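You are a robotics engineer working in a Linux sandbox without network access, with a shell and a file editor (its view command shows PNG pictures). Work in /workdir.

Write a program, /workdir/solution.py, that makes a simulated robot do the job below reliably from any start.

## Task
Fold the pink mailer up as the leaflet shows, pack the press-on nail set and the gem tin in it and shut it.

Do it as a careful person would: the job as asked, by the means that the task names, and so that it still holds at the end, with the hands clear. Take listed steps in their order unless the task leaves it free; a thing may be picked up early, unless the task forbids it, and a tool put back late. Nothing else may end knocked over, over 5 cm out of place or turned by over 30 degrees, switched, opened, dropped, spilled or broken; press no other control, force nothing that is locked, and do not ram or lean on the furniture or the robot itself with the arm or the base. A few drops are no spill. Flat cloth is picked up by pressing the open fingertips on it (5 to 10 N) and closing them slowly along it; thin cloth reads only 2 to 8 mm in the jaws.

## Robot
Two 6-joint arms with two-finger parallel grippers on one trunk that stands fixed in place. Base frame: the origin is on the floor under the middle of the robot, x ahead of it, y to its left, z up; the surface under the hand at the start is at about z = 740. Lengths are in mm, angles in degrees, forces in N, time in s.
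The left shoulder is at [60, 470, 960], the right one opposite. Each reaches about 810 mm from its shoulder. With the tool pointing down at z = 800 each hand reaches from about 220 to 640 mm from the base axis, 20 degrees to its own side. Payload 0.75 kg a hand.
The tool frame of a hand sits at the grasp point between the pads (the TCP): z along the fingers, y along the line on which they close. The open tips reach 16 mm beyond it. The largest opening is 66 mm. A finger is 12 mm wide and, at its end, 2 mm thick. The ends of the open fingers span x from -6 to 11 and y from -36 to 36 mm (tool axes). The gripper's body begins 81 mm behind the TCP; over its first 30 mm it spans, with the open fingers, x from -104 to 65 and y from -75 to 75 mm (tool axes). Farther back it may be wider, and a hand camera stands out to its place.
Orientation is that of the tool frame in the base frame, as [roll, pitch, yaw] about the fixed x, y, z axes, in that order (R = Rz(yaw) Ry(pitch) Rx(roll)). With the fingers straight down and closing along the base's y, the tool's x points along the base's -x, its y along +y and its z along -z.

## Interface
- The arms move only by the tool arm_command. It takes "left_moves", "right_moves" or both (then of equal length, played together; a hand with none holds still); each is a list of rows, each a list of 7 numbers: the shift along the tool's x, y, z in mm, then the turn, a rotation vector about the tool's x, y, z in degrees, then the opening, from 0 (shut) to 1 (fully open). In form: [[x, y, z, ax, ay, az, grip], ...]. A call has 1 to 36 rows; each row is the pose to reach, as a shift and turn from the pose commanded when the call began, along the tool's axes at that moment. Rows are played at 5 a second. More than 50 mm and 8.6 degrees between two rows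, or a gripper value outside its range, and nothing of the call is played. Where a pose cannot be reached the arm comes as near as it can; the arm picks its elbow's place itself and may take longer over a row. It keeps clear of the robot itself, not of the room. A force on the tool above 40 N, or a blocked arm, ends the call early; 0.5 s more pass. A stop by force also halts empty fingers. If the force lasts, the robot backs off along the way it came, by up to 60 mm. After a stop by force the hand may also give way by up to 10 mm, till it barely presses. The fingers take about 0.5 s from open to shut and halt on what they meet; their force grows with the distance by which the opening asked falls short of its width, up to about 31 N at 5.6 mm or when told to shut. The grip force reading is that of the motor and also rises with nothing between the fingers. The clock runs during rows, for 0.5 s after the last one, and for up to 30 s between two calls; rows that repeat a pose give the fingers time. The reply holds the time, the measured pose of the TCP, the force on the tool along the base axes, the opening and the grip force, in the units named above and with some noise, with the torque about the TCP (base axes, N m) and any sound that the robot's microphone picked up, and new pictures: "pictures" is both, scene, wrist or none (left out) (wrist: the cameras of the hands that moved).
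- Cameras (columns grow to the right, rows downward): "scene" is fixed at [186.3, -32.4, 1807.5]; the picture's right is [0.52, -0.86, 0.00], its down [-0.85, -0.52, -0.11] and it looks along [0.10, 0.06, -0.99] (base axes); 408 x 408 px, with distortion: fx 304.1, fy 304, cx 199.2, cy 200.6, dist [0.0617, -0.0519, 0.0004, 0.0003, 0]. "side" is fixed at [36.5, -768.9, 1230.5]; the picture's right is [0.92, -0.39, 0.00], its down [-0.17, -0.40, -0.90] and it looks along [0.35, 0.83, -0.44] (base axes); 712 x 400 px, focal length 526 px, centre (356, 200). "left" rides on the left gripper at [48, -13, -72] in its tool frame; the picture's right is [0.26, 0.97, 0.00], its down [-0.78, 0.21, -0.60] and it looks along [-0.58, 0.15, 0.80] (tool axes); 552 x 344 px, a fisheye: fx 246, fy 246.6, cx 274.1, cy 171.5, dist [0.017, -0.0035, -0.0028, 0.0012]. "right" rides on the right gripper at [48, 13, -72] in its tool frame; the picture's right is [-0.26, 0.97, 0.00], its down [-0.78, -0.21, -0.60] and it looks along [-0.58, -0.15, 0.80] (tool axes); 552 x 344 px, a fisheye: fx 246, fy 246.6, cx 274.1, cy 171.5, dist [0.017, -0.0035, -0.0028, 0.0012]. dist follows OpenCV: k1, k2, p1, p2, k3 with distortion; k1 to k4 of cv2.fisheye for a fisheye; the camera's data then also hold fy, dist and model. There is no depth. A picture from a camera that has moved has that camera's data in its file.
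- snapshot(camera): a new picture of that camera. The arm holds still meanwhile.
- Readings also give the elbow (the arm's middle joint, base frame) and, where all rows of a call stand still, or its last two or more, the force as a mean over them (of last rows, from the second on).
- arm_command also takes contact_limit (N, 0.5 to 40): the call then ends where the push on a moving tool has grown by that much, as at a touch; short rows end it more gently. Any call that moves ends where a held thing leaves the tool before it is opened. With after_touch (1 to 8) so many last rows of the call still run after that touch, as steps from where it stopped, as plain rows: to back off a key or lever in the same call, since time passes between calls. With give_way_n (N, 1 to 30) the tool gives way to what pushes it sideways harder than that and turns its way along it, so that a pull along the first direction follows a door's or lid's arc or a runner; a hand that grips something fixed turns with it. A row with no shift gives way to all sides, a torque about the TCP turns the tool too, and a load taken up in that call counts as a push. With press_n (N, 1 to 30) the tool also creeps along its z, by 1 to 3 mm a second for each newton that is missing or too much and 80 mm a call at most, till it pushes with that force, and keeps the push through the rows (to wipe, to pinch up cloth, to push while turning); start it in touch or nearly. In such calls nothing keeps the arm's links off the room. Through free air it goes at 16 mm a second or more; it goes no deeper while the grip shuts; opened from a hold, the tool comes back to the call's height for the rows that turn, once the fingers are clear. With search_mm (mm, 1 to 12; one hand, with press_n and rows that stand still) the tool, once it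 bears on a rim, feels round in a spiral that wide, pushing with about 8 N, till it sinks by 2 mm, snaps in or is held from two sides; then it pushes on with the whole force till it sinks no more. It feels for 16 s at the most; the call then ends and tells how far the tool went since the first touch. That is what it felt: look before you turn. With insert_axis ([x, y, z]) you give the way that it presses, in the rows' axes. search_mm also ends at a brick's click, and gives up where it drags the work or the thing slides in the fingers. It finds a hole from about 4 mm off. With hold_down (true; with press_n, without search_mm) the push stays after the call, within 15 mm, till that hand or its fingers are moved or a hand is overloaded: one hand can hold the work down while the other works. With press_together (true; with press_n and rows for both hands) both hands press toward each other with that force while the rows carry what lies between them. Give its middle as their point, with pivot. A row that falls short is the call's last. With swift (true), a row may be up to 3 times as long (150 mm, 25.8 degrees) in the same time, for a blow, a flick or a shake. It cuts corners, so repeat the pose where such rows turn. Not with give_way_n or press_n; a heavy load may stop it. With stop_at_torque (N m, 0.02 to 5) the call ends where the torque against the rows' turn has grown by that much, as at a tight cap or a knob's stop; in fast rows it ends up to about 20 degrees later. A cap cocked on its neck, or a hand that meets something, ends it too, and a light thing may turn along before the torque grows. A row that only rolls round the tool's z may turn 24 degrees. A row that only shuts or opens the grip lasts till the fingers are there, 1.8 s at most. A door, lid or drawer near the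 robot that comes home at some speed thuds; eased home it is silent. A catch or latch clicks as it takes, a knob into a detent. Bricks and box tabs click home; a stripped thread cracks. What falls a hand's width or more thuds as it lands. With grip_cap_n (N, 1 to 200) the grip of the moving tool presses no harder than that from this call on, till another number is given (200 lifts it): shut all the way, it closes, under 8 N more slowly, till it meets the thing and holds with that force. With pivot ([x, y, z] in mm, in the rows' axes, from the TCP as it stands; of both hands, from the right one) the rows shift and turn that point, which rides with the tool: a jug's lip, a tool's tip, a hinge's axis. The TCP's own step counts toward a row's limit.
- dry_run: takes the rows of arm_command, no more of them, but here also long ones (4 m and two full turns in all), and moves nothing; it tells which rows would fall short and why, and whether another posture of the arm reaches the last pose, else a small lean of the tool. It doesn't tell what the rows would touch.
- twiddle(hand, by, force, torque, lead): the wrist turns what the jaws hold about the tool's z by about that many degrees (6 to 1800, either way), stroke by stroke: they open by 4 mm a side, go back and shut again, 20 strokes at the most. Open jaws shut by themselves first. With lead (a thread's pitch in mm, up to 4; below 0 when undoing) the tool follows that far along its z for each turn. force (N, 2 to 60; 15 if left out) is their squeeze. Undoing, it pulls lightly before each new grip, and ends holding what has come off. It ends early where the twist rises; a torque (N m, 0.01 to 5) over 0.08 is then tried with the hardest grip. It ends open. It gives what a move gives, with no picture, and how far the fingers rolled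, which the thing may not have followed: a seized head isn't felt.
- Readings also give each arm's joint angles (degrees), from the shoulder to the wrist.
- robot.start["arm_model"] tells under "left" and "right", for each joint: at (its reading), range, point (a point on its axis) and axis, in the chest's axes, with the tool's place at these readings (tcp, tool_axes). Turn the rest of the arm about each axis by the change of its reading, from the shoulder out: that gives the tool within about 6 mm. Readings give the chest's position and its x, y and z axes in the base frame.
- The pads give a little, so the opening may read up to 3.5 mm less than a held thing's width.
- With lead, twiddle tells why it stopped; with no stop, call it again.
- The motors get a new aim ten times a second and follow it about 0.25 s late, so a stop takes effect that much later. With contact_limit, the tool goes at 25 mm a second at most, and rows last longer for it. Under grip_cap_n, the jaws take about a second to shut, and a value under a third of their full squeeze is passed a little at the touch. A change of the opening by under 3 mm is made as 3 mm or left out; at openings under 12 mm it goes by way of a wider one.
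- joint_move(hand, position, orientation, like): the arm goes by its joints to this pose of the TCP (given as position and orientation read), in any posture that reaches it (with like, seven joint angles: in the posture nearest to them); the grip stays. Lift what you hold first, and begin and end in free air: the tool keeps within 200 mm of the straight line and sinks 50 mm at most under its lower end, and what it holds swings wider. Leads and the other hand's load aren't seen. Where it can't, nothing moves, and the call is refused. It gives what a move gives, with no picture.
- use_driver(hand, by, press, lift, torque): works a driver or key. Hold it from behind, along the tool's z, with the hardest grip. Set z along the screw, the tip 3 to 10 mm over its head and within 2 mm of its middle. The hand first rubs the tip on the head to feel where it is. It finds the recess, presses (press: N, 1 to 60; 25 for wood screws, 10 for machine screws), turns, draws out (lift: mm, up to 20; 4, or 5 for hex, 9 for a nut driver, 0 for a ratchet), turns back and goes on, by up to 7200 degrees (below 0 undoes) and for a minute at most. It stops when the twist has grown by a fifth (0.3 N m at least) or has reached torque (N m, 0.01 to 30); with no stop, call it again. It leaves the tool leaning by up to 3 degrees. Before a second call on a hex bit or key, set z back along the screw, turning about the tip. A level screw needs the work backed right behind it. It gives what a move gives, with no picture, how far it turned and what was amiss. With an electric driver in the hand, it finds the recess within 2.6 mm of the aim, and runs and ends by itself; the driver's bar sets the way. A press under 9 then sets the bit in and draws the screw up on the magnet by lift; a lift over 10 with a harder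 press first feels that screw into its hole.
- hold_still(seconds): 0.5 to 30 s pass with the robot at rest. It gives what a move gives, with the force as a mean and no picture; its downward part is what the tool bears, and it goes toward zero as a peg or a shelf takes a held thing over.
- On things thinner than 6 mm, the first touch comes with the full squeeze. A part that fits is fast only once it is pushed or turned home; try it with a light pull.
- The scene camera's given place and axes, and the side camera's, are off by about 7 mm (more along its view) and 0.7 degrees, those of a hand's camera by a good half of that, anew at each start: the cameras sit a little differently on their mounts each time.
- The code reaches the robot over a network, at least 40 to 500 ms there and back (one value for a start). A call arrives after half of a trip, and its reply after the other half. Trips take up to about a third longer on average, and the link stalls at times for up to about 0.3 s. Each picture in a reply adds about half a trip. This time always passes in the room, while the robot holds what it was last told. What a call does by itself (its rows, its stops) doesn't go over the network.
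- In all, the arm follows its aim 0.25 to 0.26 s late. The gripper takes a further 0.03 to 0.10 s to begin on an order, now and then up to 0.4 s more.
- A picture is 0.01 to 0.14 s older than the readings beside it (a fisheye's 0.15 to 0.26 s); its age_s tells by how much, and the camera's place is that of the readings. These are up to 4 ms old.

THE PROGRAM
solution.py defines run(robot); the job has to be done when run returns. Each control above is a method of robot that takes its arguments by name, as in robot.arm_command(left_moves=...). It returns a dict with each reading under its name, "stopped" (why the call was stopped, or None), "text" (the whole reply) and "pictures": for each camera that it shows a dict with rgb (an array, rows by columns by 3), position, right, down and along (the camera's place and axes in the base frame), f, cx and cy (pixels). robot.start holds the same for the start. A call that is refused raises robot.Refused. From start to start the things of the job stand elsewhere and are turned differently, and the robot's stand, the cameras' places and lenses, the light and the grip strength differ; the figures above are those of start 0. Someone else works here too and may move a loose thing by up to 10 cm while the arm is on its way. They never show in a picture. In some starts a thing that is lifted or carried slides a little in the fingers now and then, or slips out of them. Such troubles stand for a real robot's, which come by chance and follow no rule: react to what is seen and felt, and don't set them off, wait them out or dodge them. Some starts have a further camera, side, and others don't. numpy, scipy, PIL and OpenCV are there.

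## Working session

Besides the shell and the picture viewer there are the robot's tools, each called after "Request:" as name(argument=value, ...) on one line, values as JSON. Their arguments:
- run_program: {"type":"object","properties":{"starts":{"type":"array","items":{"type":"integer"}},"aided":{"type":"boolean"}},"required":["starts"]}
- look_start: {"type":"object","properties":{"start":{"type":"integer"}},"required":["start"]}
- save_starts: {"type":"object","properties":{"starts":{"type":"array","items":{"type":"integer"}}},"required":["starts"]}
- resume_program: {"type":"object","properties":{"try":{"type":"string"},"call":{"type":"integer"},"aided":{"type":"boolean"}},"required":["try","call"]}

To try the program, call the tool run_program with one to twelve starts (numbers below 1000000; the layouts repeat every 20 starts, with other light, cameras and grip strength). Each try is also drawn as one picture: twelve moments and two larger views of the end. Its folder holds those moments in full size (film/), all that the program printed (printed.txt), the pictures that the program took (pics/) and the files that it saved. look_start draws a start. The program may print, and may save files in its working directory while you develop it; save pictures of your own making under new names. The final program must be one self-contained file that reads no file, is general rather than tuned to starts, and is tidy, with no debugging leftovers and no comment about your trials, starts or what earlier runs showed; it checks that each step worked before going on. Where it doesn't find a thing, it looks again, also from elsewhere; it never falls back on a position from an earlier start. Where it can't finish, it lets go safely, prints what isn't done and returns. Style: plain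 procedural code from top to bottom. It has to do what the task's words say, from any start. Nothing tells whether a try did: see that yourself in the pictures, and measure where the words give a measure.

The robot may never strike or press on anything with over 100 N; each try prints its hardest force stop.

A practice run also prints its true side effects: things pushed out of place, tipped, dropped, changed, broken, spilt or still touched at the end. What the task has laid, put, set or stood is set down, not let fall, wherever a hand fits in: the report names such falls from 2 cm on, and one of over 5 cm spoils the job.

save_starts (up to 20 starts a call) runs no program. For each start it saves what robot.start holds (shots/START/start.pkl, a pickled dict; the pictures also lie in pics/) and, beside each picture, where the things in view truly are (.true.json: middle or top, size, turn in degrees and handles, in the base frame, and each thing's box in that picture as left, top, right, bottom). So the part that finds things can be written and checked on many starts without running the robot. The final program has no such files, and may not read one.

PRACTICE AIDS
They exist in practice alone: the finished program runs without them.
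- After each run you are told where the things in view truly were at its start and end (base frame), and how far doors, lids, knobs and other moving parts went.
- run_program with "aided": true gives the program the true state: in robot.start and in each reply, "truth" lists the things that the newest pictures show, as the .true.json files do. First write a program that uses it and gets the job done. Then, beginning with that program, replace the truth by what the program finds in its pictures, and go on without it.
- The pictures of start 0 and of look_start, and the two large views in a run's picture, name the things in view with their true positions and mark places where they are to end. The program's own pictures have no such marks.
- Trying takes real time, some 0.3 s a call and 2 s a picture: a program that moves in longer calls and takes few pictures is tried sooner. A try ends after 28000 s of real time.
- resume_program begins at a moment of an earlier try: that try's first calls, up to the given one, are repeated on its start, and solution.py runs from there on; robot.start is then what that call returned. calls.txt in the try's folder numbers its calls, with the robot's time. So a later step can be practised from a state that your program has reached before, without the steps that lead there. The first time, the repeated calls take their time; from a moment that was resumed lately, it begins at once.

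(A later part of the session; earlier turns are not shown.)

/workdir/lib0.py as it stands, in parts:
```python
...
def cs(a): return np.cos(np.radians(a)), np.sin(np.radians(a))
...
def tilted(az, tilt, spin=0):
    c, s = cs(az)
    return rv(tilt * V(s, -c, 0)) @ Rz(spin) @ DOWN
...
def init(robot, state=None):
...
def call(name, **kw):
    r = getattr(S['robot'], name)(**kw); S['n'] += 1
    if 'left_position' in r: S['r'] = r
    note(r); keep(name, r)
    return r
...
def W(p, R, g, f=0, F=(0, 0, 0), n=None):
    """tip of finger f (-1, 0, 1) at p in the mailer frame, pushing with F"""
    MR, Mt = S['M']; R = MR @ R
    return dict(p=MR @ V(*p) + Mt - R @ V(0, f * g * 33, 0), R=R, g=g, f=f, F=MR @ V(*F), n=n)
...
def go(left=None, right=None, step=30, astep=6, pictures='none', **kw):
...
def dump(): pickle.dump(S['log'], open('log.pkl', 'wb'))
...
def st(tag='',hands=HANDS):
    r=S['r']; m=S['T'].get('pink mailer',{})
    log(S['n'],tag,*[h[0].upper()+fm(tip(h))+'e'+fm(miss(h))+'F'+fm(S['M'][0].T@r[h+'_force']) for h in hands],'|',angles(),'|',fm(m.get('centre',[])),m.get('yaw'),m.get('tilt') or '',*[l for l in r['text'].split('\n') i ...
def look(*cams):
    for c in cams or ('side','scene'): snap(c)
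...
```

View /workdir/v/a.png

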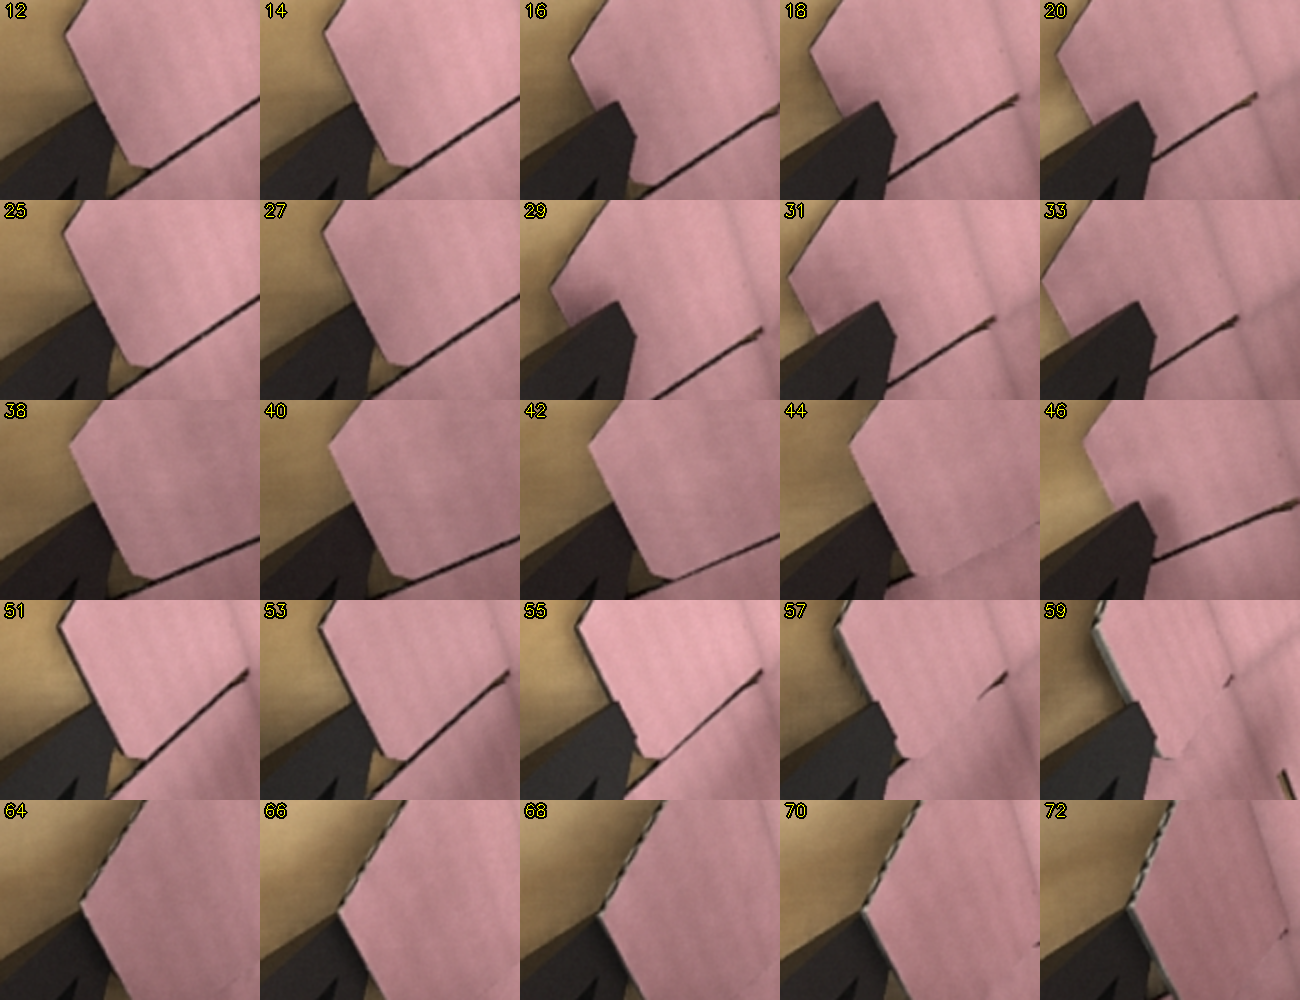

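```bash
cd /workdir; ls; ls runs
```

```text
cal0.py
e1.py
e2.py
e3.py
e4.py
e5.py
e6.py
fit0.py
fit3.pkl
g.py
kin.py
lib0.py
lib1.py
outl.npz
outl.py
pics
runs
shots
solution.py
start0
stiff.py
tools.py
v
002_start0
003_start18
004_start18
005_start18
006_start18
007_start18
008_start18
```

```bash
cd /workdir; cat > e7.py <<'E'
def run(robot):
    init(robot,(8,72))
    R=tilted(90,30)
    def arc(a,r,F=0): c,s=cs(a); return W((-78,-85-r*c,1.5+r*s),R,1,-1,F=(0,F*c,-F*s))
    go(right=[arc(25,38)],step=5)
    for a in (45,70,90,120,150,175):
        go(right=[arc(b,30) for b in range(30,a,15)]+[arc(a,30)],step=8); look('right','side'); st('to %d'%a,['right'])
        go(right=[arc(b,30) for b in range(a,15,-15)],step=12); look('right','side'); st('back',['right'])
    for i in range(2):
        call('hold_still',seconds=15); look('right','side'); st('wait',['right'])
    go(right=[arc(b,30) for b in range(30,130,15)],step=8); look('right','side'); st('hold',['right'])
    call('hold_still',seconds=30); look('right','side'); st('held',['right'])
    go(right=[arc(b,30) for b in range(120,15,-15)],step=12); look('right','side'); st('back',['right'])
    dump()
E
cat lib0.py e7.py > solution.py
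```

```text
(no output)
```

Request:
resume_program(try="008_start18", call=72, aided=true)

```text
start 18: the program ran to its end; ended at 208 s after 52 calls; force stops 0; side effects: order box front is still touched; picture: runs/009_start18/film.png
truly, at the start (base frame, mm): pink mailer middle [347.0, 48.0, 741.0], turned -82.0 degrees; press-on nail set middle [299.0, -318.0, 748.0], turned -120.0 degrees; pink mailer inside top [351.0, 49.0, 743.0], turned -82.0 degrees; gem tin middle [313.0, 308.0, 748.0], turned -62.0 degrees; pink mailer right inner wall middle [373.0, -133.0, 741.0], turned to -0.0 degrees (shut 90.0, open 0.0); pink mailer right wall top middle [369.0, -101.0, 741.0], turned to -0.0 degrees (shut 90.0, open 0.0); pink mailer right outer wall middle [364.0, -69.0, 741.0], turned to -0.0 degrees (shut 90.0, open 0.0); pink mailer right front ear middle [284.0, -70.0, 741.0], turned to -0.0 degrees (shut 90.0, open 0.0); pink mailer right back ear middle [441.0, -47.0, 741.0], turned to 0.0 degrees (shut 90.0, open 0.0); pink mailer left wall top middle [325.0, 197.0, 741.0], turned to -0.0 degrees (shut 90.0, open 0.0); pink mailer left inner wall middle [321.0, 229.0, 741.0], turned to -0.0 degrees (shut 90.0, open 0.0); pink mailer left outer wall middle [330.0, 165.0, 741.0], turned to -0.0 degrees (shut 90.0, open 0.0); pink mailer left back ear middle [410.0, 166.0, 741.0], turned to 0.0 degrees (shut 90.0, open 0.0); pink mailer right lid wing middle [520.0, -26.0, 741.0], turned to 0.0 degrees (shut 90.0, open 0.0); pink mailer left front ear middle [253.0, 143.0, 741.0], turned to -0.0 degrees (shut 90.0, open 0.0); pink mailer left lid wing middle [492.0, 169.0, 741.0], turned to 0.0 degrees (shut 90.0, open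 0.0)
truly, at the end (base frame, mm): pink mailer middle [370.0, 2.0, 742.0], turned -87.0 degrees; press-on nail set middle [299.0, -318.0, 748.0], turned -120.0 degrees; pink mailer inside top [374.0, 2.0, 743.0], turned -87.0 degrees; gem tin middle [313.0, 308.0, 748.0], turned -62.0 degrees; pink mailer right front ear middle [295.0, -85.0, 764.0], turned to 96.3 degrees (shut 90.0, open 0.0); pink mailer left front ear middle [284.0, 105.0, 742.0], turned to 0.5 degrees (shut 90.0, open 0.0); pink mailer left outer wall middle [363.0, 120.0, 742.0], turned to 0.4 degrees (shut 90.0, open 0.0); pink mailer front wall middle [289.0, -3.0, 742.0], turned to -0.0 degrees (shut 90.0, open 0.0); pink mailer right outer wall middle [377.0, -116.0, 742.0], turned to -0.0 degrees (shut 90.0, open 0.0); pink mailer left wall top middle [361.0, 153.0, 742.0], turned to -0.0 degrees (shut 90.0, open 0.0); pink mailer right wall top middle [379.0, -148.0, 742.0], turned to -0.0 degrees (shut 90.0, open 0.0); pink mailer left inner wall middle [359.0, 185.0, 742.0], turned to -0.0 degrees (shut 90.0, open 0.0); pink mailer right inner wall middle [381.0, -180.0, 742.0], turned to -0.0 degrees (shut 90.0, open 0.0); pink mailer left back ear middle [443.0, 114.0, 742.0], turned to 0.4 degrees (shut 90.0, open 0.0); pink mailer right back ear middle [456.0, -100.0, 742.0], turned to 0.0 degrees (shut 90.0, open 0.0); pink mailer back wall middle [451.0, 7.0, 742.0], turned to -0.0 degrees (shut 90.0, open 0.0)
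truly, parts that move: pink mailer right inner wall turns from 90 (shut) to 0 (open) degrees: -0 at the start, -0 to -0 on the way, -0 at the end; pink mailer right wall top turns from 90 (shut) to 0 (open) degrees: -0 at the start, -0 to -0 on the way, -0 at the end; pink mailer right outer wall turns from 90 (shut) to 0 (open) degrees: -0 at the start, -0 to -0 on the way, -0 at the end; pink mailer right front ear turns from 90 (shut) to 0 (open) degrees: -0 at the start, -0 to 172 on the way, 96.3 at the end; pink mailer right back ear turns from 90 (shut) to 0 (open) degrees: 0 at the start, 0 to 0 on the way, 0 at the end; pink mailer left wall top turns from 90 (shut) to 0 (open) degrees: -0 at the start, -0 to -0 on the way, -0 at the end; pink mailer left inner wall turns from 90 (shut) to 0 (open) degrees: -0 at the start, -0 to -0 on the way, -0 at the end; pink mailer left outer wall turns from 90 (shut) to 0 (open) degrees: -0 at the start, -0 to 0.5 on the way, 0.4 at the end
```

```bash
cd /workdir; cut -c1-120 runs/009*/log.txt; head -3 runs/009*/calls.txt; tail -2 runs/009*/calls.txt
```

```text
76 to 45 R(-77 -109 21)e(1 -3 -2)F(-1 -3 -6) | rfe=46 | (370 3 742) -86.0 
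79 back R(-78 -110 18)e(-0 1 1)F(1 1 2) | rfe=42 | (370 3 742) -86.0 
82 to 70 R(-78 -100 26)e(-0 -4 -4)F(-0 -3 -6) | rfe=64 | (370 3 742) -86.0 
85 back R(-77 -112 15)e(1 -0 1)F(1 1 4) | rfe=39 | (370 3 742) -86.0 
88 to 90 R(-77 -88 33)e(1 -2 1)F(-5 -8 4) | rfe=91 | (370 3 742) -86.0 
91 back R(-76 -110 20)e(2 1 4)F(0 1 3) | rfe=48 | (370 3 742) -86.0 
94 to 120 R(-77 -73 28)e(1 -3 0)F(-4 -8 3) | rfe=122 | (370 3 742) -86.0 
97 back R(-76 -111 19)e(1 -0 2)F(1 2 3) | rfe=66 | (370 3 742) -86.0 
100 to 150 R(-77 -61 17)e(1 -2 1)F(-5 -7 4) | rfe=154 | (370 3 742) -86.0 
103 back R(-77 -111 19)e(1 -0 3)F(0 1 4) | rfe=84 | (370 3 742) -86.0 
106 to 175 R(-75 -55 10)e(2 1 6)F(-8 -11 13) | rfe=172 | (370 3 742) -86.0 
109 back R(-78 -112 16)e(0 0 2)F(1 2 3) | rfe=96 | (370 3 742) -86.0 
112 wait R(-78 -114 14)e(-0 -2 -0)F(-1 0 2) | rfe=96 | (370 3 742) -86.0 
115 wait R(-78 -115 13)e(-0 -3 -2)F(0 1 1) | rfe=96 | (370 2 742) -87.0 
118 hold R(-78 -72 28)e(0 -2 1)F(-5 -7 3) | rfe=123 | (370 2 742) -87.0 
121 held R(-78 -70 28)e(0 1 1)F(-1 -2 2) | rfe=127 | (370 2 742) -87.0 
124 back R(-77 -111 19)e(1 1 3)F(1 1 4) | rfe=96 | (370 2 742) -87.0 
1 2.5 s arm_command
2 4.0 s arm_command
3 6.5 s arm_command
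123 207.5 s snapshot
124 208.1 s snapshot
```

```bash
cd /workdir; ls; cat lib0.py
```

```text
cal0.py
e1.py
e2.py
e3.py
e4.py
e5.py
e6.py
e7.py
fit0.py
fit3.pkl
g.py
kin.py
lib0.py
lib1.py
outl.npz
outl.py
pics
runs
shots
solution.py
start0
stiff.py
tools.py
v
import numpy as np, cv2, pickle, time, os
from scipy.spatial.transform import Rotation as Rot
np.set_printoptions(precision=1, suppress=True, linewidth=200)
S = {}
HANDS = ('left', 'right')
SG = {'right': 1, 'left': -1}
KP = np.array([85, 265, 227, 78, 60, 15.])
FRIC = np.array([0.3, 0.6, 0.45, 0.25, 0.25, 0.3])
SAG = np.array([0, -0.25, 0.15, 0, 0, 0])
def log(*a):
    with open('log.txt', 'a') as f: print(*a, file=f)
def rpy(o): return Rot.from_euler('xyz', o, degrees=True).as_matrix()
def rv(v): return Rot.from_rotvec(np.asarray(v, float), degrees=True).as_matrix()
def torv(R): return Rot.from_matrix(R).as_rotvec(degrees=True)
def V(*a): return np.array(a, float)
def unit(v): return np.asarray(v, float) / np.linalg.norm(v)
def cs(a): return np.cos(np.radians(a)), np.sin(np.radians(a))
def Ry(a): c, s = cs(a); return np.array([[c, 0, s], [0, 1, 0], [-s, 0, c]])
def Rz(a): c, s = cs(a); return np.array([[c, -s, 0], [s, c, 0], [0, 0, 1]])
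def Rx(a): c, s = cs(a); return np.array([[1, 0, 0], [0, c, -s], [0, s, c]])
DOWN = Ry(180)
def tilted(az, tilt, spin=0):
    c, s = cs(az)
    return rv(tilt * V(s, -c, 0)) @ Rz(spin) @ DOWN
def chain(h, q):
    s = SG[h]; sh = V(60, -470 * s, 960.2)
    A = Rz(s * q[0]); B = A @ Ry(q[1]); el = sh + B @ [59.55, 0, 300]; C = B @ Ry(q[2]); w = el + C @ [0, 0, 300]; D = C @ Rz(s * q[3]); R = D @ Ry(q[4]) @ Rz(s * q[5])
    return w + R @ [0, 0, 199.75], R, np.array([sh, sh, el, w, w, w]), np.array([[0, 0, s], A[:, 1], A[:, 1], s * C[:, 2], D[:, 1], s * R[:, 2]])
def fk(h, q): return chain(h, q)[:2]
def ik(h, p, R):
    s = SG[h]; w = p - R @ [0, 0, 199.75] - [60, -470 * s, 960.2]
    a = np.degrees(np.arctan2(w[1], w[0])); L1 = np.hypot(59.55, 300); off = np.arctan2(59.55, 300)
    e = np.arccos(np.clip((w @ w - L1 * L1 - 300 ** 2) / (600 * L1), -1, 1)); q3 = np.degrees(e + off)
    q1 = np.degrees(np.arctan2(np.hypot(w[0], w[1]), w[2]) - np.arctan2(300 * np.sin(e), L1 + 300 * np.cos(e)) - off)
    M = (Rz(a) @ Ry(q1 + q3)).T @ R
    return np.r_[s * a, q1, q3, np.degrees([s * np.arctan2(M[1, 2], M[0, 2]), np.arccos(np.clip(M[2, 2], -1, 1)), s * np.arctan2(M[2, 1], -M[2, 0])])]
CAL={'right':(V(-0.03,0,0,1.78,-3.27,1.72),V(.34,.74,-.78),V(-5.8,-5.5,4.8)),'left':(V(-0.2,-0.3,-0.31,1.33,0.57,-0.34),V(-.43,.22,.02),V(-.3,.5,1))}
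C0=V(350,0,740)
def true_of(h,q):
    dq,br,bt=CAL[h]; p,R=fk(h,q+dq); B=rv(br); return B@(p-C0)+C0+bt,B@R
def joints_for(h,p,R):
    dq,br,bt=CAL[h]; B=rv(br); return ik(h,B.T@(p-C0-bt)+C0,B.T@R)-dq
def pose(h, r=None):
    r = r or S['r']
    return np.array(r[h + '_position'], float), rpy(r[h + '_orientation'])
def init(robot, state=None):
    S['robot'] = robot; S['r'] = robot.start; S['n'] = 0; S['T'] = {}
    S['cmd'] = {h: pose(h) for h in HANDS}
    S['aim'] = {}
    for h in HANDS:
        p, R = true_of(h, ik(h, *pose(h))); S['aim'][h] = dict(p=p + R @ V(4, 0, 18), R=R, g=min(1, robot.start[h + '_opening'] / 66), f=0, F=np.zeros(3))
    S['lag'] = {h: np.zeros(6) for h in HANDS}; S['q'] = {h: ik(h, *pose(h)) for h in HANDS}
    if state:
        import glob
        d = pickle.load(open(glob.glob('/workdir/runs/%03d_*/log.pkl' % state[0])[0], 'rb'))
        S.update([e[1] for e in d if e[1]['n'] == state[1]][-1])
    S['log'] = []; note(robot.start); keep('start', robot.start)
def keep(tag, r):
    import copy
    S['log'].append((tag, copy.deepcopy({k: v for k, v in S.items() if k not in ('log', 'robot', 'r')}), {**{k: v for k, v in S['r'].items() if k != 'pictures'}, **r}))
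def note(r):
    for t in r.get('truth', []) or []: S['T'][t['name']] = t
def call(name, **kw):
    r = getattr(S['robot'], name)(**kw); S['n'] += 1
    if 'left_position' in r: S['r'] = r
    note(r); keep(name, r)
    return r
def setM(x,y,a): S['M']=(Rz(a),V(x,y,740))
def W(p, R, g, f=0, F=(0, 0, 0), n=None):
    """tip of finger f (-1, 0, 1) at p in the mailer frame, pushing with F"""
    MR, Mt = S['M']; R = MR @ R
    return dict(p=MR @ V(*p) + Mt - R @ V(0, f * g * 33, 0), R=R, g=g, f=f, F=MR @ V(*F), n=n)
def steps(h, wps, step, astep):
    a = S['aim'][h]; out = []
    for b in wps:
        v = torv(a['R'].T @ b['R'])
        k = b['n'] or max(1, int(np.ceil(max(np.linalg.norm(b['p'] - a['p']) / step, np.linalg.norm(v) / astep, np.linalg.norm(b['F'] - a['F']) / 3))))
        for u in np.arange(1, k + 1) / k:
            out.append(dict(b, R=a['R'] @ rv(v * u), **{key: a[key] + (b[key] - a[key]) * u for key in ('p', 'F', 'g')}))
        a = b
    return out
def command(h, a):
    q = joints_for(h, a['p'] - a['R'] @ V(4, 0, 18), a['R'])
    if q[4] < 12 or q[2] < 30 or abs(q[5]) > 170 or abs(q[3]) > 170 or q[1] > 68: log('WARN', S['n'], h, q)
    S['lag'][h] = np.clip(S['lag'][h] + (q - S['q'][h]) / 0.4, -1, 1); S['q'][h] = q; S['aim'][h] = a
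    p, R, pts, ax = chain(h, q); at = p + R @ V(4, a['f'] * a['g'] * 33, 18)
    tau = np.sum(ax * np.cross((at - pts) / 1000, a['F']), 1)
    return fk(h, q + S['lag'][h] * FRIC + SAG + np.degrees(tau / KP))
def go(left=None, right=None, step=30, astep=6, pictures='none', **kw):
    seq = {h: steps(h, w, step, astep) for h, w in (('left', left), ('right', right)) if w}
    n = max(len(s) for s in seq.values())
    seq = {h: s + [s[-1]] * (n - len(s)) for h, s in seq.items()}
    for i in range(0, n, 36):
        args = {}
        for h, s in seq.items():
            p0, R0 = S['cmd'][h]; rows = []
            for a in s[i:i + 36]:
                p, R = command(h, a); rows.append([float(x) for x in np.r_[R0.T @ (p - p0), torv(R0.T @ R), np.clip(a['g'], 0, 1)]])
            args[h + '_moves'] = rows; S['cmd'][h] = (p, R)
        r = call('arm_command', pictures=pictures if i + 36 >= n else 'none', **args, **kw)
        short = [l for l in r['text'].split('\n') if 'out of reach' in l]
        if r['stopped'] or short:
            log('STOPPED', S['n'], r['stopped'], short)
            for h in seq:
                S['cmd'][h] = pose(h); S['q'][h] = ik(h, *pose(h)); p, R = true_of(h, S['q'][h]); S['aim'][h] = dict(S['aim'][h], p=p + R @ V(4, 0, 18), R=R, F=np.zeros(3))
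            break
    return r
def snap(c): return call('snapshot', camera=c)
def dump(): pickle.dump(S['log'], open('log.pkl', 'wb'))
def tip(h,f=None):
    f = S['aim'][h]['f'] if f is None else f
    MR,Mt=S['M']; p,R=true_of(h,ik(h,*pose(h))); return MR.T@(p+R@V(4,f*S['r'][h+'_opening']/2,18)-Mt)
def miss(h):
    p,R=true_of(h,ik(h,*pose(h))); return S['M'][0].T@(p+R@V(4,0,18)-S['aim'][h]['p'])
def angles():
    ks=['front wall','back wall','lid','tuck flap']+[a+' '+b for a in ('left','right') for b in ('outer wall','wall top','inner wall','front ear','back ear','lid wing')]
    return ' '.join('%s=%.0f'%(''.join(w[0] for w in k.split()),S['T']['pink mailer '+k]['now']) for k in ks if 'pink mailer '+k in S['T'] and abs(S['T']['pink mailer '+k]['now'])>1.5)
def fm(v): return '('+' '.join('%.0f'%x for x in v)+')'
def st(tag='',hands=HANDS):
    r=S['r']; m=S['T'].get('pink mailer',{})
    log(S['n'],tag,*[h[0].upper()+fm(tip(h))+'e'+fm(miss(h))+'F'+fm(S['M'][0].T@r[h+'_force']) for h in hands],'|',angles(),'|',fm(m.get('centre',[])),m.get('yaw'),m.get('tilt') or '',*[l for l in r['text'].split('\n') if 'sound' in l or 'hear' in l])
def look(*cams):
    for c in cams or ('side','scene'): snap(c)
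def sync():
    look('scene'); m=S['T']['pink mailer']; setM(m['centre'][0],m['centre'][1],m['yaw']+90)
```

```bash
cd /workdir; cat tools.py; cat fit0.py; cat cal0.py; cat e7.py
```

```text
import pickle, json, numpy as np, cv2
from PIL import Image
def load(s): return pickle.load(open(f'/workdir/shots/{s}/start.pkl','rb'))
def truth(s):
    import glob
    T={}
    for f in glob.glob(f'/workdir/shots/{s}/pics/*.true.json'):
        for t in json.load(open(f))['things']: T[t['name']]=t
    return T
def project(p, X):
    X=np.asarray(X,float); R=np.array([p['right'],p['down'],p['along']]); q=(X-np.array(p['position']))@R.T
    fx=p['f']; fy=p.get('fy',fx); m=p.get('model')
    if m=='fisheye':
        r=np.hypot(q[...,0],q[...,1]); th=np.arctan2(r,q[...,2]); k=p['dist']; t2=th*th
        s=th*(1+t2*(k[0]+t2*(k[1]+t2*(k[2]+t2*k[3]))))/np.maximum(r,1e-9)
        x,y=q[...,0]*s,q[...,1]*s
    else:
        x,y=q[...,0]/q[...,2],q[...,1]/q[...,2]
        if m=='radial':
            k1,k2,p1,p2,k3=p['dist']; r2=x*x+y*y; g=1+r2*(k1+r2*(k2+r2*k3))
            x,y=x*g+2*p1*x*y+p2*(r2+2*x*x), y*g+p1*(r2+2*y*y)+2*p2*x*y
    return np.stack([fx*x+p['cx'],fy*y+p['cy']],-1)
def rays(p,uv):
    uv=np.asarray(uv,float); fx=p['f']; fy=p.get('fy',fx); m=p.get('model')
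    x=(uv[...,0]-p['cx'])/fx; y=(uv[...,1]-p['cy'])/fy
    if m=='fisheye':
        d=np.hypot(x,y); th=d.copy(); k=p['dist']
        for _ in range(8): t2=th*th; th=d/(1+t2*(k[0]+t2*(k[1]+t2*(k[2]+t2*k[3]))))
        s=np.sin(th)/np.maximum(d,1e-9); v=np.stack([x*s,y*s,np.cos(th)],-1)
    else:
        if m=='radial':
            k1,k2,p1,p2,k3=p['dist']; x0,y0=x,y
            for _ in range(8):
                r2=x*x+y*y; g=1+r2*(k1+r2*(k2+r2*k3))
                x,y=(x0-2*p1*x*y-p2*(r2+2*x*x))/g,(y0-p1*(r2+2*y*y)-2*p2*x*y)/g
        v=np.stack([x,y,np.ones_like(x)],-1); v/=np.linalg.norm(v,axis=-1,keepdims=True)
    return v@np.array([p['right'],p['down'],p['along']])
def onplane(p,uv,z=740):
    d=rays(p,uv); o=np.array(p['position']); return o+d*((z-o[2])/d[...,2])[...,None]
def rect(p,xr,yr,z=742,res=1.0,M=None):
    xs=np.arange(xr[1],xr[0],-res); ys=np.arange(yr[1],yr[0],-res)
    X=np.stack(list(np.meshgrid(xs,ys,indexing='ij'))+[np.full((len(xs),len(ys)),z,float)],-1)
    if M is not None: X=X@M[0].T+M[1]
    uv=project(p,X).astype(np.float32)
    return cv2.remap(p['rgb'],uv[...,0],uv[...,1],cv2.INTER_CUBIC)
def mframe(T):
    m=T['pink mailer']; a=np.radians(m['yaw']+90)
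    if 'pink mailer left inner wall' in T and 'pink mailer right inner wall' in T:
        v=np.array(T['pink mailer left inner wall']['handles'][0])-np.array(T['pink mailer right inner wall']['handles'][0]); a=np.arctan2(v[1],v[0])-np.pi/2
    return np.array([[np.cos(a),-np.sin(a),0],[np.sin(a),np.cos(a),0],[0,0,1]]), np.array([m['centre'][0],m['centre'][1],0.])
def sheet(ims,cols,fn,scale=1):
    ims=[cv2.resize(i,None,fx=scale,fy=scale,interpolation=cv2.INTER_CUBIC if scale>1 else cv2.INTER_AREA) if scale!=1 else i for i in ims]
    h=max(i.shape[0] for i in ims); w=max(i.shape[1] for i in ims); rows=(len(ims)+cols-1)//cols
    o=np.zeros((rows*h,cols*w,3),np.uint8)
    for k,i in enumerate(ims): o[k//cols*h:k//cols*h+i.shape[0],k%cols*w:k%cols*w+i.shape[1]]=i[...,:3]
    Image.fromarray(o).save(fn)
import glob
def rundir(n): return glob.glob('/workdir/runs/%03d_*'%n)[0]
def rlog(n): return pickle.load(open(rundir(n)+'/log.pkl','rb'))
def pics(n,cams=None):
    return [(i,c,p) for i,(tag,cmd,r) in enumerate(rlog(n)) for c,p in r.get('pictures',{}).items() if cams is None or c in cams]
def lab(im,t):
    im=np.ascontiguousarray(im).copy(); cv2.putText(im,str(t),(4,16),0,0.55,(0,0,0),3); cv2.putText(im,str(t),(4,16),0,0.55,(255,255,0),1); return im
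from tools import *
from scipy.spatial.transform import Rotation as Rot
from scipy.ndimage import map_coordinates
HALF=[(-102,0),(-103.5,6),(-111,13),(-111,83),(-108,86),(-107.5,108),(-93,133),(-55,133),(-52.5,135),(-52.5,147),(-48.5,154),(-45.5,212),(45.5,212),(48.5,154),(52.5,147),(52.5,135),(55,133),(93,133),(107.5,108),(108,86),(113,82),(123.5,103),(133,112.5),(151,125.3),(160,127.5),(184.5,127.5),(201,82),(210,72.5),(243,72.5),(254,69),(260.5,60),(263,50),(263,0)]
OUT=np.array(HALF+[(x,-y) for x,y in HALF[::-1][1:-1]],float)
def samples(poly,step=5):
    P=[];N=[]
    for a,b in zip(poly,np.roll(poly,-1,0)):
        L=np.linalg.norm(b-a)
        if L<9: continue
        n=int(L/step); t=(b-a)/L
        for u in (np.arange(n)+.5)/n: P.append(a+(b-a)*u); N.append([-t[1],t[0]])
    return np.array(P),np.array(N)
P2,N2=samples(OUT)
P3=np.c_[P2,np.full(len(P2),743.)]; N3=np.c_[N2,np.zeros(len(P2))]
def pink(im):
    f=im.astype(np.float32)+4
    return np.log(f[...,2]/f[...,1])+0.5*np.log(f[...,0]/f[...,1])
def camR(p): return Rot.from_matrix(np.array([p['right'],p['down'],p['along']]).T).as_matrix()
def withpose(p,R,t): return {**p,'position':t,'right':R[:,0],'down':R[:,1],'along':R[:,2]}
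def fitcam(p,M,dbg=False):
    k=cv2.GaussianBlur(pink(p['rgb']),(0,0),0.8); br=p['rgb'].max(-1).astype(np.float32)
    X=P3@M[0].T+M[1]; Nn=N3@M[0].T
    R=camR(p); t=np.array(p['position'],float); R0=R.copy(); t0=t.copy()
    for rng in (30,20,12,6,4,3,3):
        c=withpose(p,R,t); uv=project(c,X); tan=project(c,X+np.cross([0,0,1],Nn))-uv; n=np.c_[tan[:,1],-tan[:,0]]; n/=np.linalg.norm(n,axis=1)[:,None]
        n*=np.sign(np.sum(n*(project(c,X+Nn)-uv),1))[:,None]
        s=np.arange(-rng-3,rng+3.1,0.5); q=uv[:,None]+n[:,None]*s[None,:,None]
        v=map_coordinates(k,[q[...,1],q[...,0]],order=1,cval=np.nan); b=map_coordinates(br,[q[...,1],q[...,0]],order=1,cval=0)
        g=v[:,2:-10]-v[:,10:-2]; ok=(b[:,:-12]>90)&(b[:,12:]>75); g=np.where(ok&np.isfinite(g),g,0)
        j=g.argmax(1); gm=g.max(1); w=np.clip(g-0.7*gm[:,None],0,None)*(abs(np.arange(g.shape[1])[None]-j[:,None])<6); d=(w*s[6:-6]).sum(1)/np.maximum(w.sum(1),1e-9)
        good=(gm>0.17)&(j>0)&(j<g.shape[1]-1); tg=uv+n*d[:,None]
        for it in range(5):
            def res(x):
                return np.sum((project(withpose(p,Rot.from_rotvec(x[:3]).as_matrix()@R,t+x[3:]),X[good])-tg[good])*n[good],1)
            r=res(np.zeros(6)); J=np.stack([(res(e*h)-r)/h for e,h in zip(np.eye(6),[1e-4]*3+[1e-2]*3)],1)
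            sc=max(0.7,rng/5); w=1/(1+(r/sc)**2)/sc**2
            Pm=np.diag([1/0.06**2]*3+[1/15**2]*3); x0=np.r_[Rot.from_matrix(R@R0.T).as_rotvec(),t-t0]
            x=-np.linalg.solve(J.T@(J*w[:,None])+Pm,J.T@(w*r)+Pm@x0); R=Rot.from_rotvec(x[:3]).as_matrix()@R; t=t+x[3:]
    return R,t,(abs(r)<1.2).sum(),np.median(abs(r))
if __name__=='__main__':
    np.set_printoptions(precision=1,suppress=True,linewidth=200)
    L=rlog(3); M=mframe(truth(18)); ims=[]; out=[]
    for i,c,p in pics(3,('left','right'))[:34]:
        R,t,n,e=fitcam(p,M); r=L[i][2]; dR=R@camR(p).T; tcp=np.array(r[c+'_position'])
        print(i,c,n,round(e,2),'dcam',t-p['position'],'drot',Rot.from_matrix(dR).as_rotvec(degrees=True),'dtcp',t+dR@(tcp-p['position'])-tcp,np.array(r[c+'_joint angles'])[[0,1,3,4,5,6]])
        out.append((i,c,R,t,n,e))
        if n>80: ims.append(rect(withpose(p,R,t),(-140,290),(-240,240),743,0.5,M))
    pickle.dump(out,open('fit3.pkl','wb'))
    sheet(ims[:6],3,'v/a.png',0.6)
from fit0 import *; from kin import *
from scipy.optimize import least_squares
np.set_printoptions(precision=2,suppress=True,linewidth=200)
L=rlog(3); F=pickle.load(open('fit3.pkl','rb'))
def rv(v): return Rot.from_rotvec(v,degrees=True).as_matrix()
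for h in ('right','left'):
    D=[]
    for i,c,R,t,n,e in F:
        if c!=h or n<75: continue
        r=L[i][2]; p=r['pictures'][c]; q=np.array(r[h+'_joint angles']); D.append((i,q,camR(p),np.array(p['position']),R,t,np.array(r[h+'_position']),Rot.from_euler('xyz',r[h+'_orientation'],degrees=True).as_matrix()))
    def model(x,d):
        i,q,Rc,tc,R,t,tcp,Rt=d
        p0,R0,pts,ax=fk(h,q)
        # gravity torques (N m) from lumped masses
        ms=[(pts[2]*0.7+pts[1]*0.3,0.9,1),((pts[2]+pts[3])/2,0.75,2),(pts[3]*0.6+p0*0.4,0.9,5)]
        tau=np.array([sum(m*9.81e-3*np.cross(c-pts[j],[0,0,-1])@ax[j] for c,m,k in ms if k>=j) for j in range(6)])
        dq=x[:6]+tau*np.r_[0,x[18:22],0]+np.tanh(tau/0.15)*np.r_[0,0,0,x[22:24],0]
        p1,R1,_,_=fk(h,q+np.insert(dq,2,0))
        dR=R1@R0.T; Rm=dR@Rc@rv(x[6:9]); tm=p1+dR@(tc-p0)+R1@x[9:12]
        B=rv(x[12:15]); return B@Rm, B@(tm-[350,0,740])+[350,0,740]+x[15:18]
    for name,sig in (('off+mount',[3]*6+[.5]*3+[3]*3+[1e-3,1e-3,.3]+[.7,.7,1e-3]+[1e-3]*6),('+base',[3]*6+[.5]*3+[3]*3+[1]*3+[5]*3+[1e-3]*6),('+grav',[3]*6+[.5]*3+[3]*3+[1e-3,1e-3,.3]+[.7,.7,1e-3]+[1]*6),('all',[3]*6+[.5]*3+[3]*3+[1]*3+[5]*3+[1]*6)):
        def res(x):
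            o=[]
            for d in D:
                Rm,tm=model(x,d); o.append(np.r_[tm-d[5],Rot.from_matrix(Rm@d[4].T).as_rotvec(degrees=True)*2])
            return np.r_[np.ravel(o),x/sig]
        s=least_squares(res,np.zeros(24),x_scale=sig); r=s.fun[:-24].reshape(-1,6)
        print(h,name,'rms',np.sqrt((r**2).mean(0)),'\n   dq',s.x[:6],'cam',s.x[6:12],'base',s.x[12:18],'g',s.x[18:])
        if name=='+grav':
            for d,a in zip(D,r): print('      ',d[0],a)
def run(robot):
    init(robot,(8,72))
    R=tilted(90,30)
    def arc(a,r,F=0): c,s=cs(a); return W((-78,-85-r*c,1.5+r*s),R,1,-1,F=(0,F*c,-F*s))
    go(right=[arc(25,38)],step=5)
    for a in (45,70,90,120,150,175):
        go(right=[arc(b,30) for b in range(30,a,15)]+[arc(a,30)],step=8); look('right','side'); st('to %d'%a,['right'])
        go(right=[arc(b,30) for b in range(a,15,-15)],step=12); look('right','side'); st('back',['right'])
    for i in range(2):
        call('hold_still',seconds=15); look('right','side'); st('wait',['right'])
    go(right=[arc(b,30) for b in range(30,130,15)],step=8); look('right','side'); st('hold',['right'])
    call('hold_still',seconds=30); look('right','side'); st('held',['right'])
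    go(right=[arc(b,30) for b in range(120,15,-15)],step=12); look('right','side'); st('back',['right'])
    dump()
```

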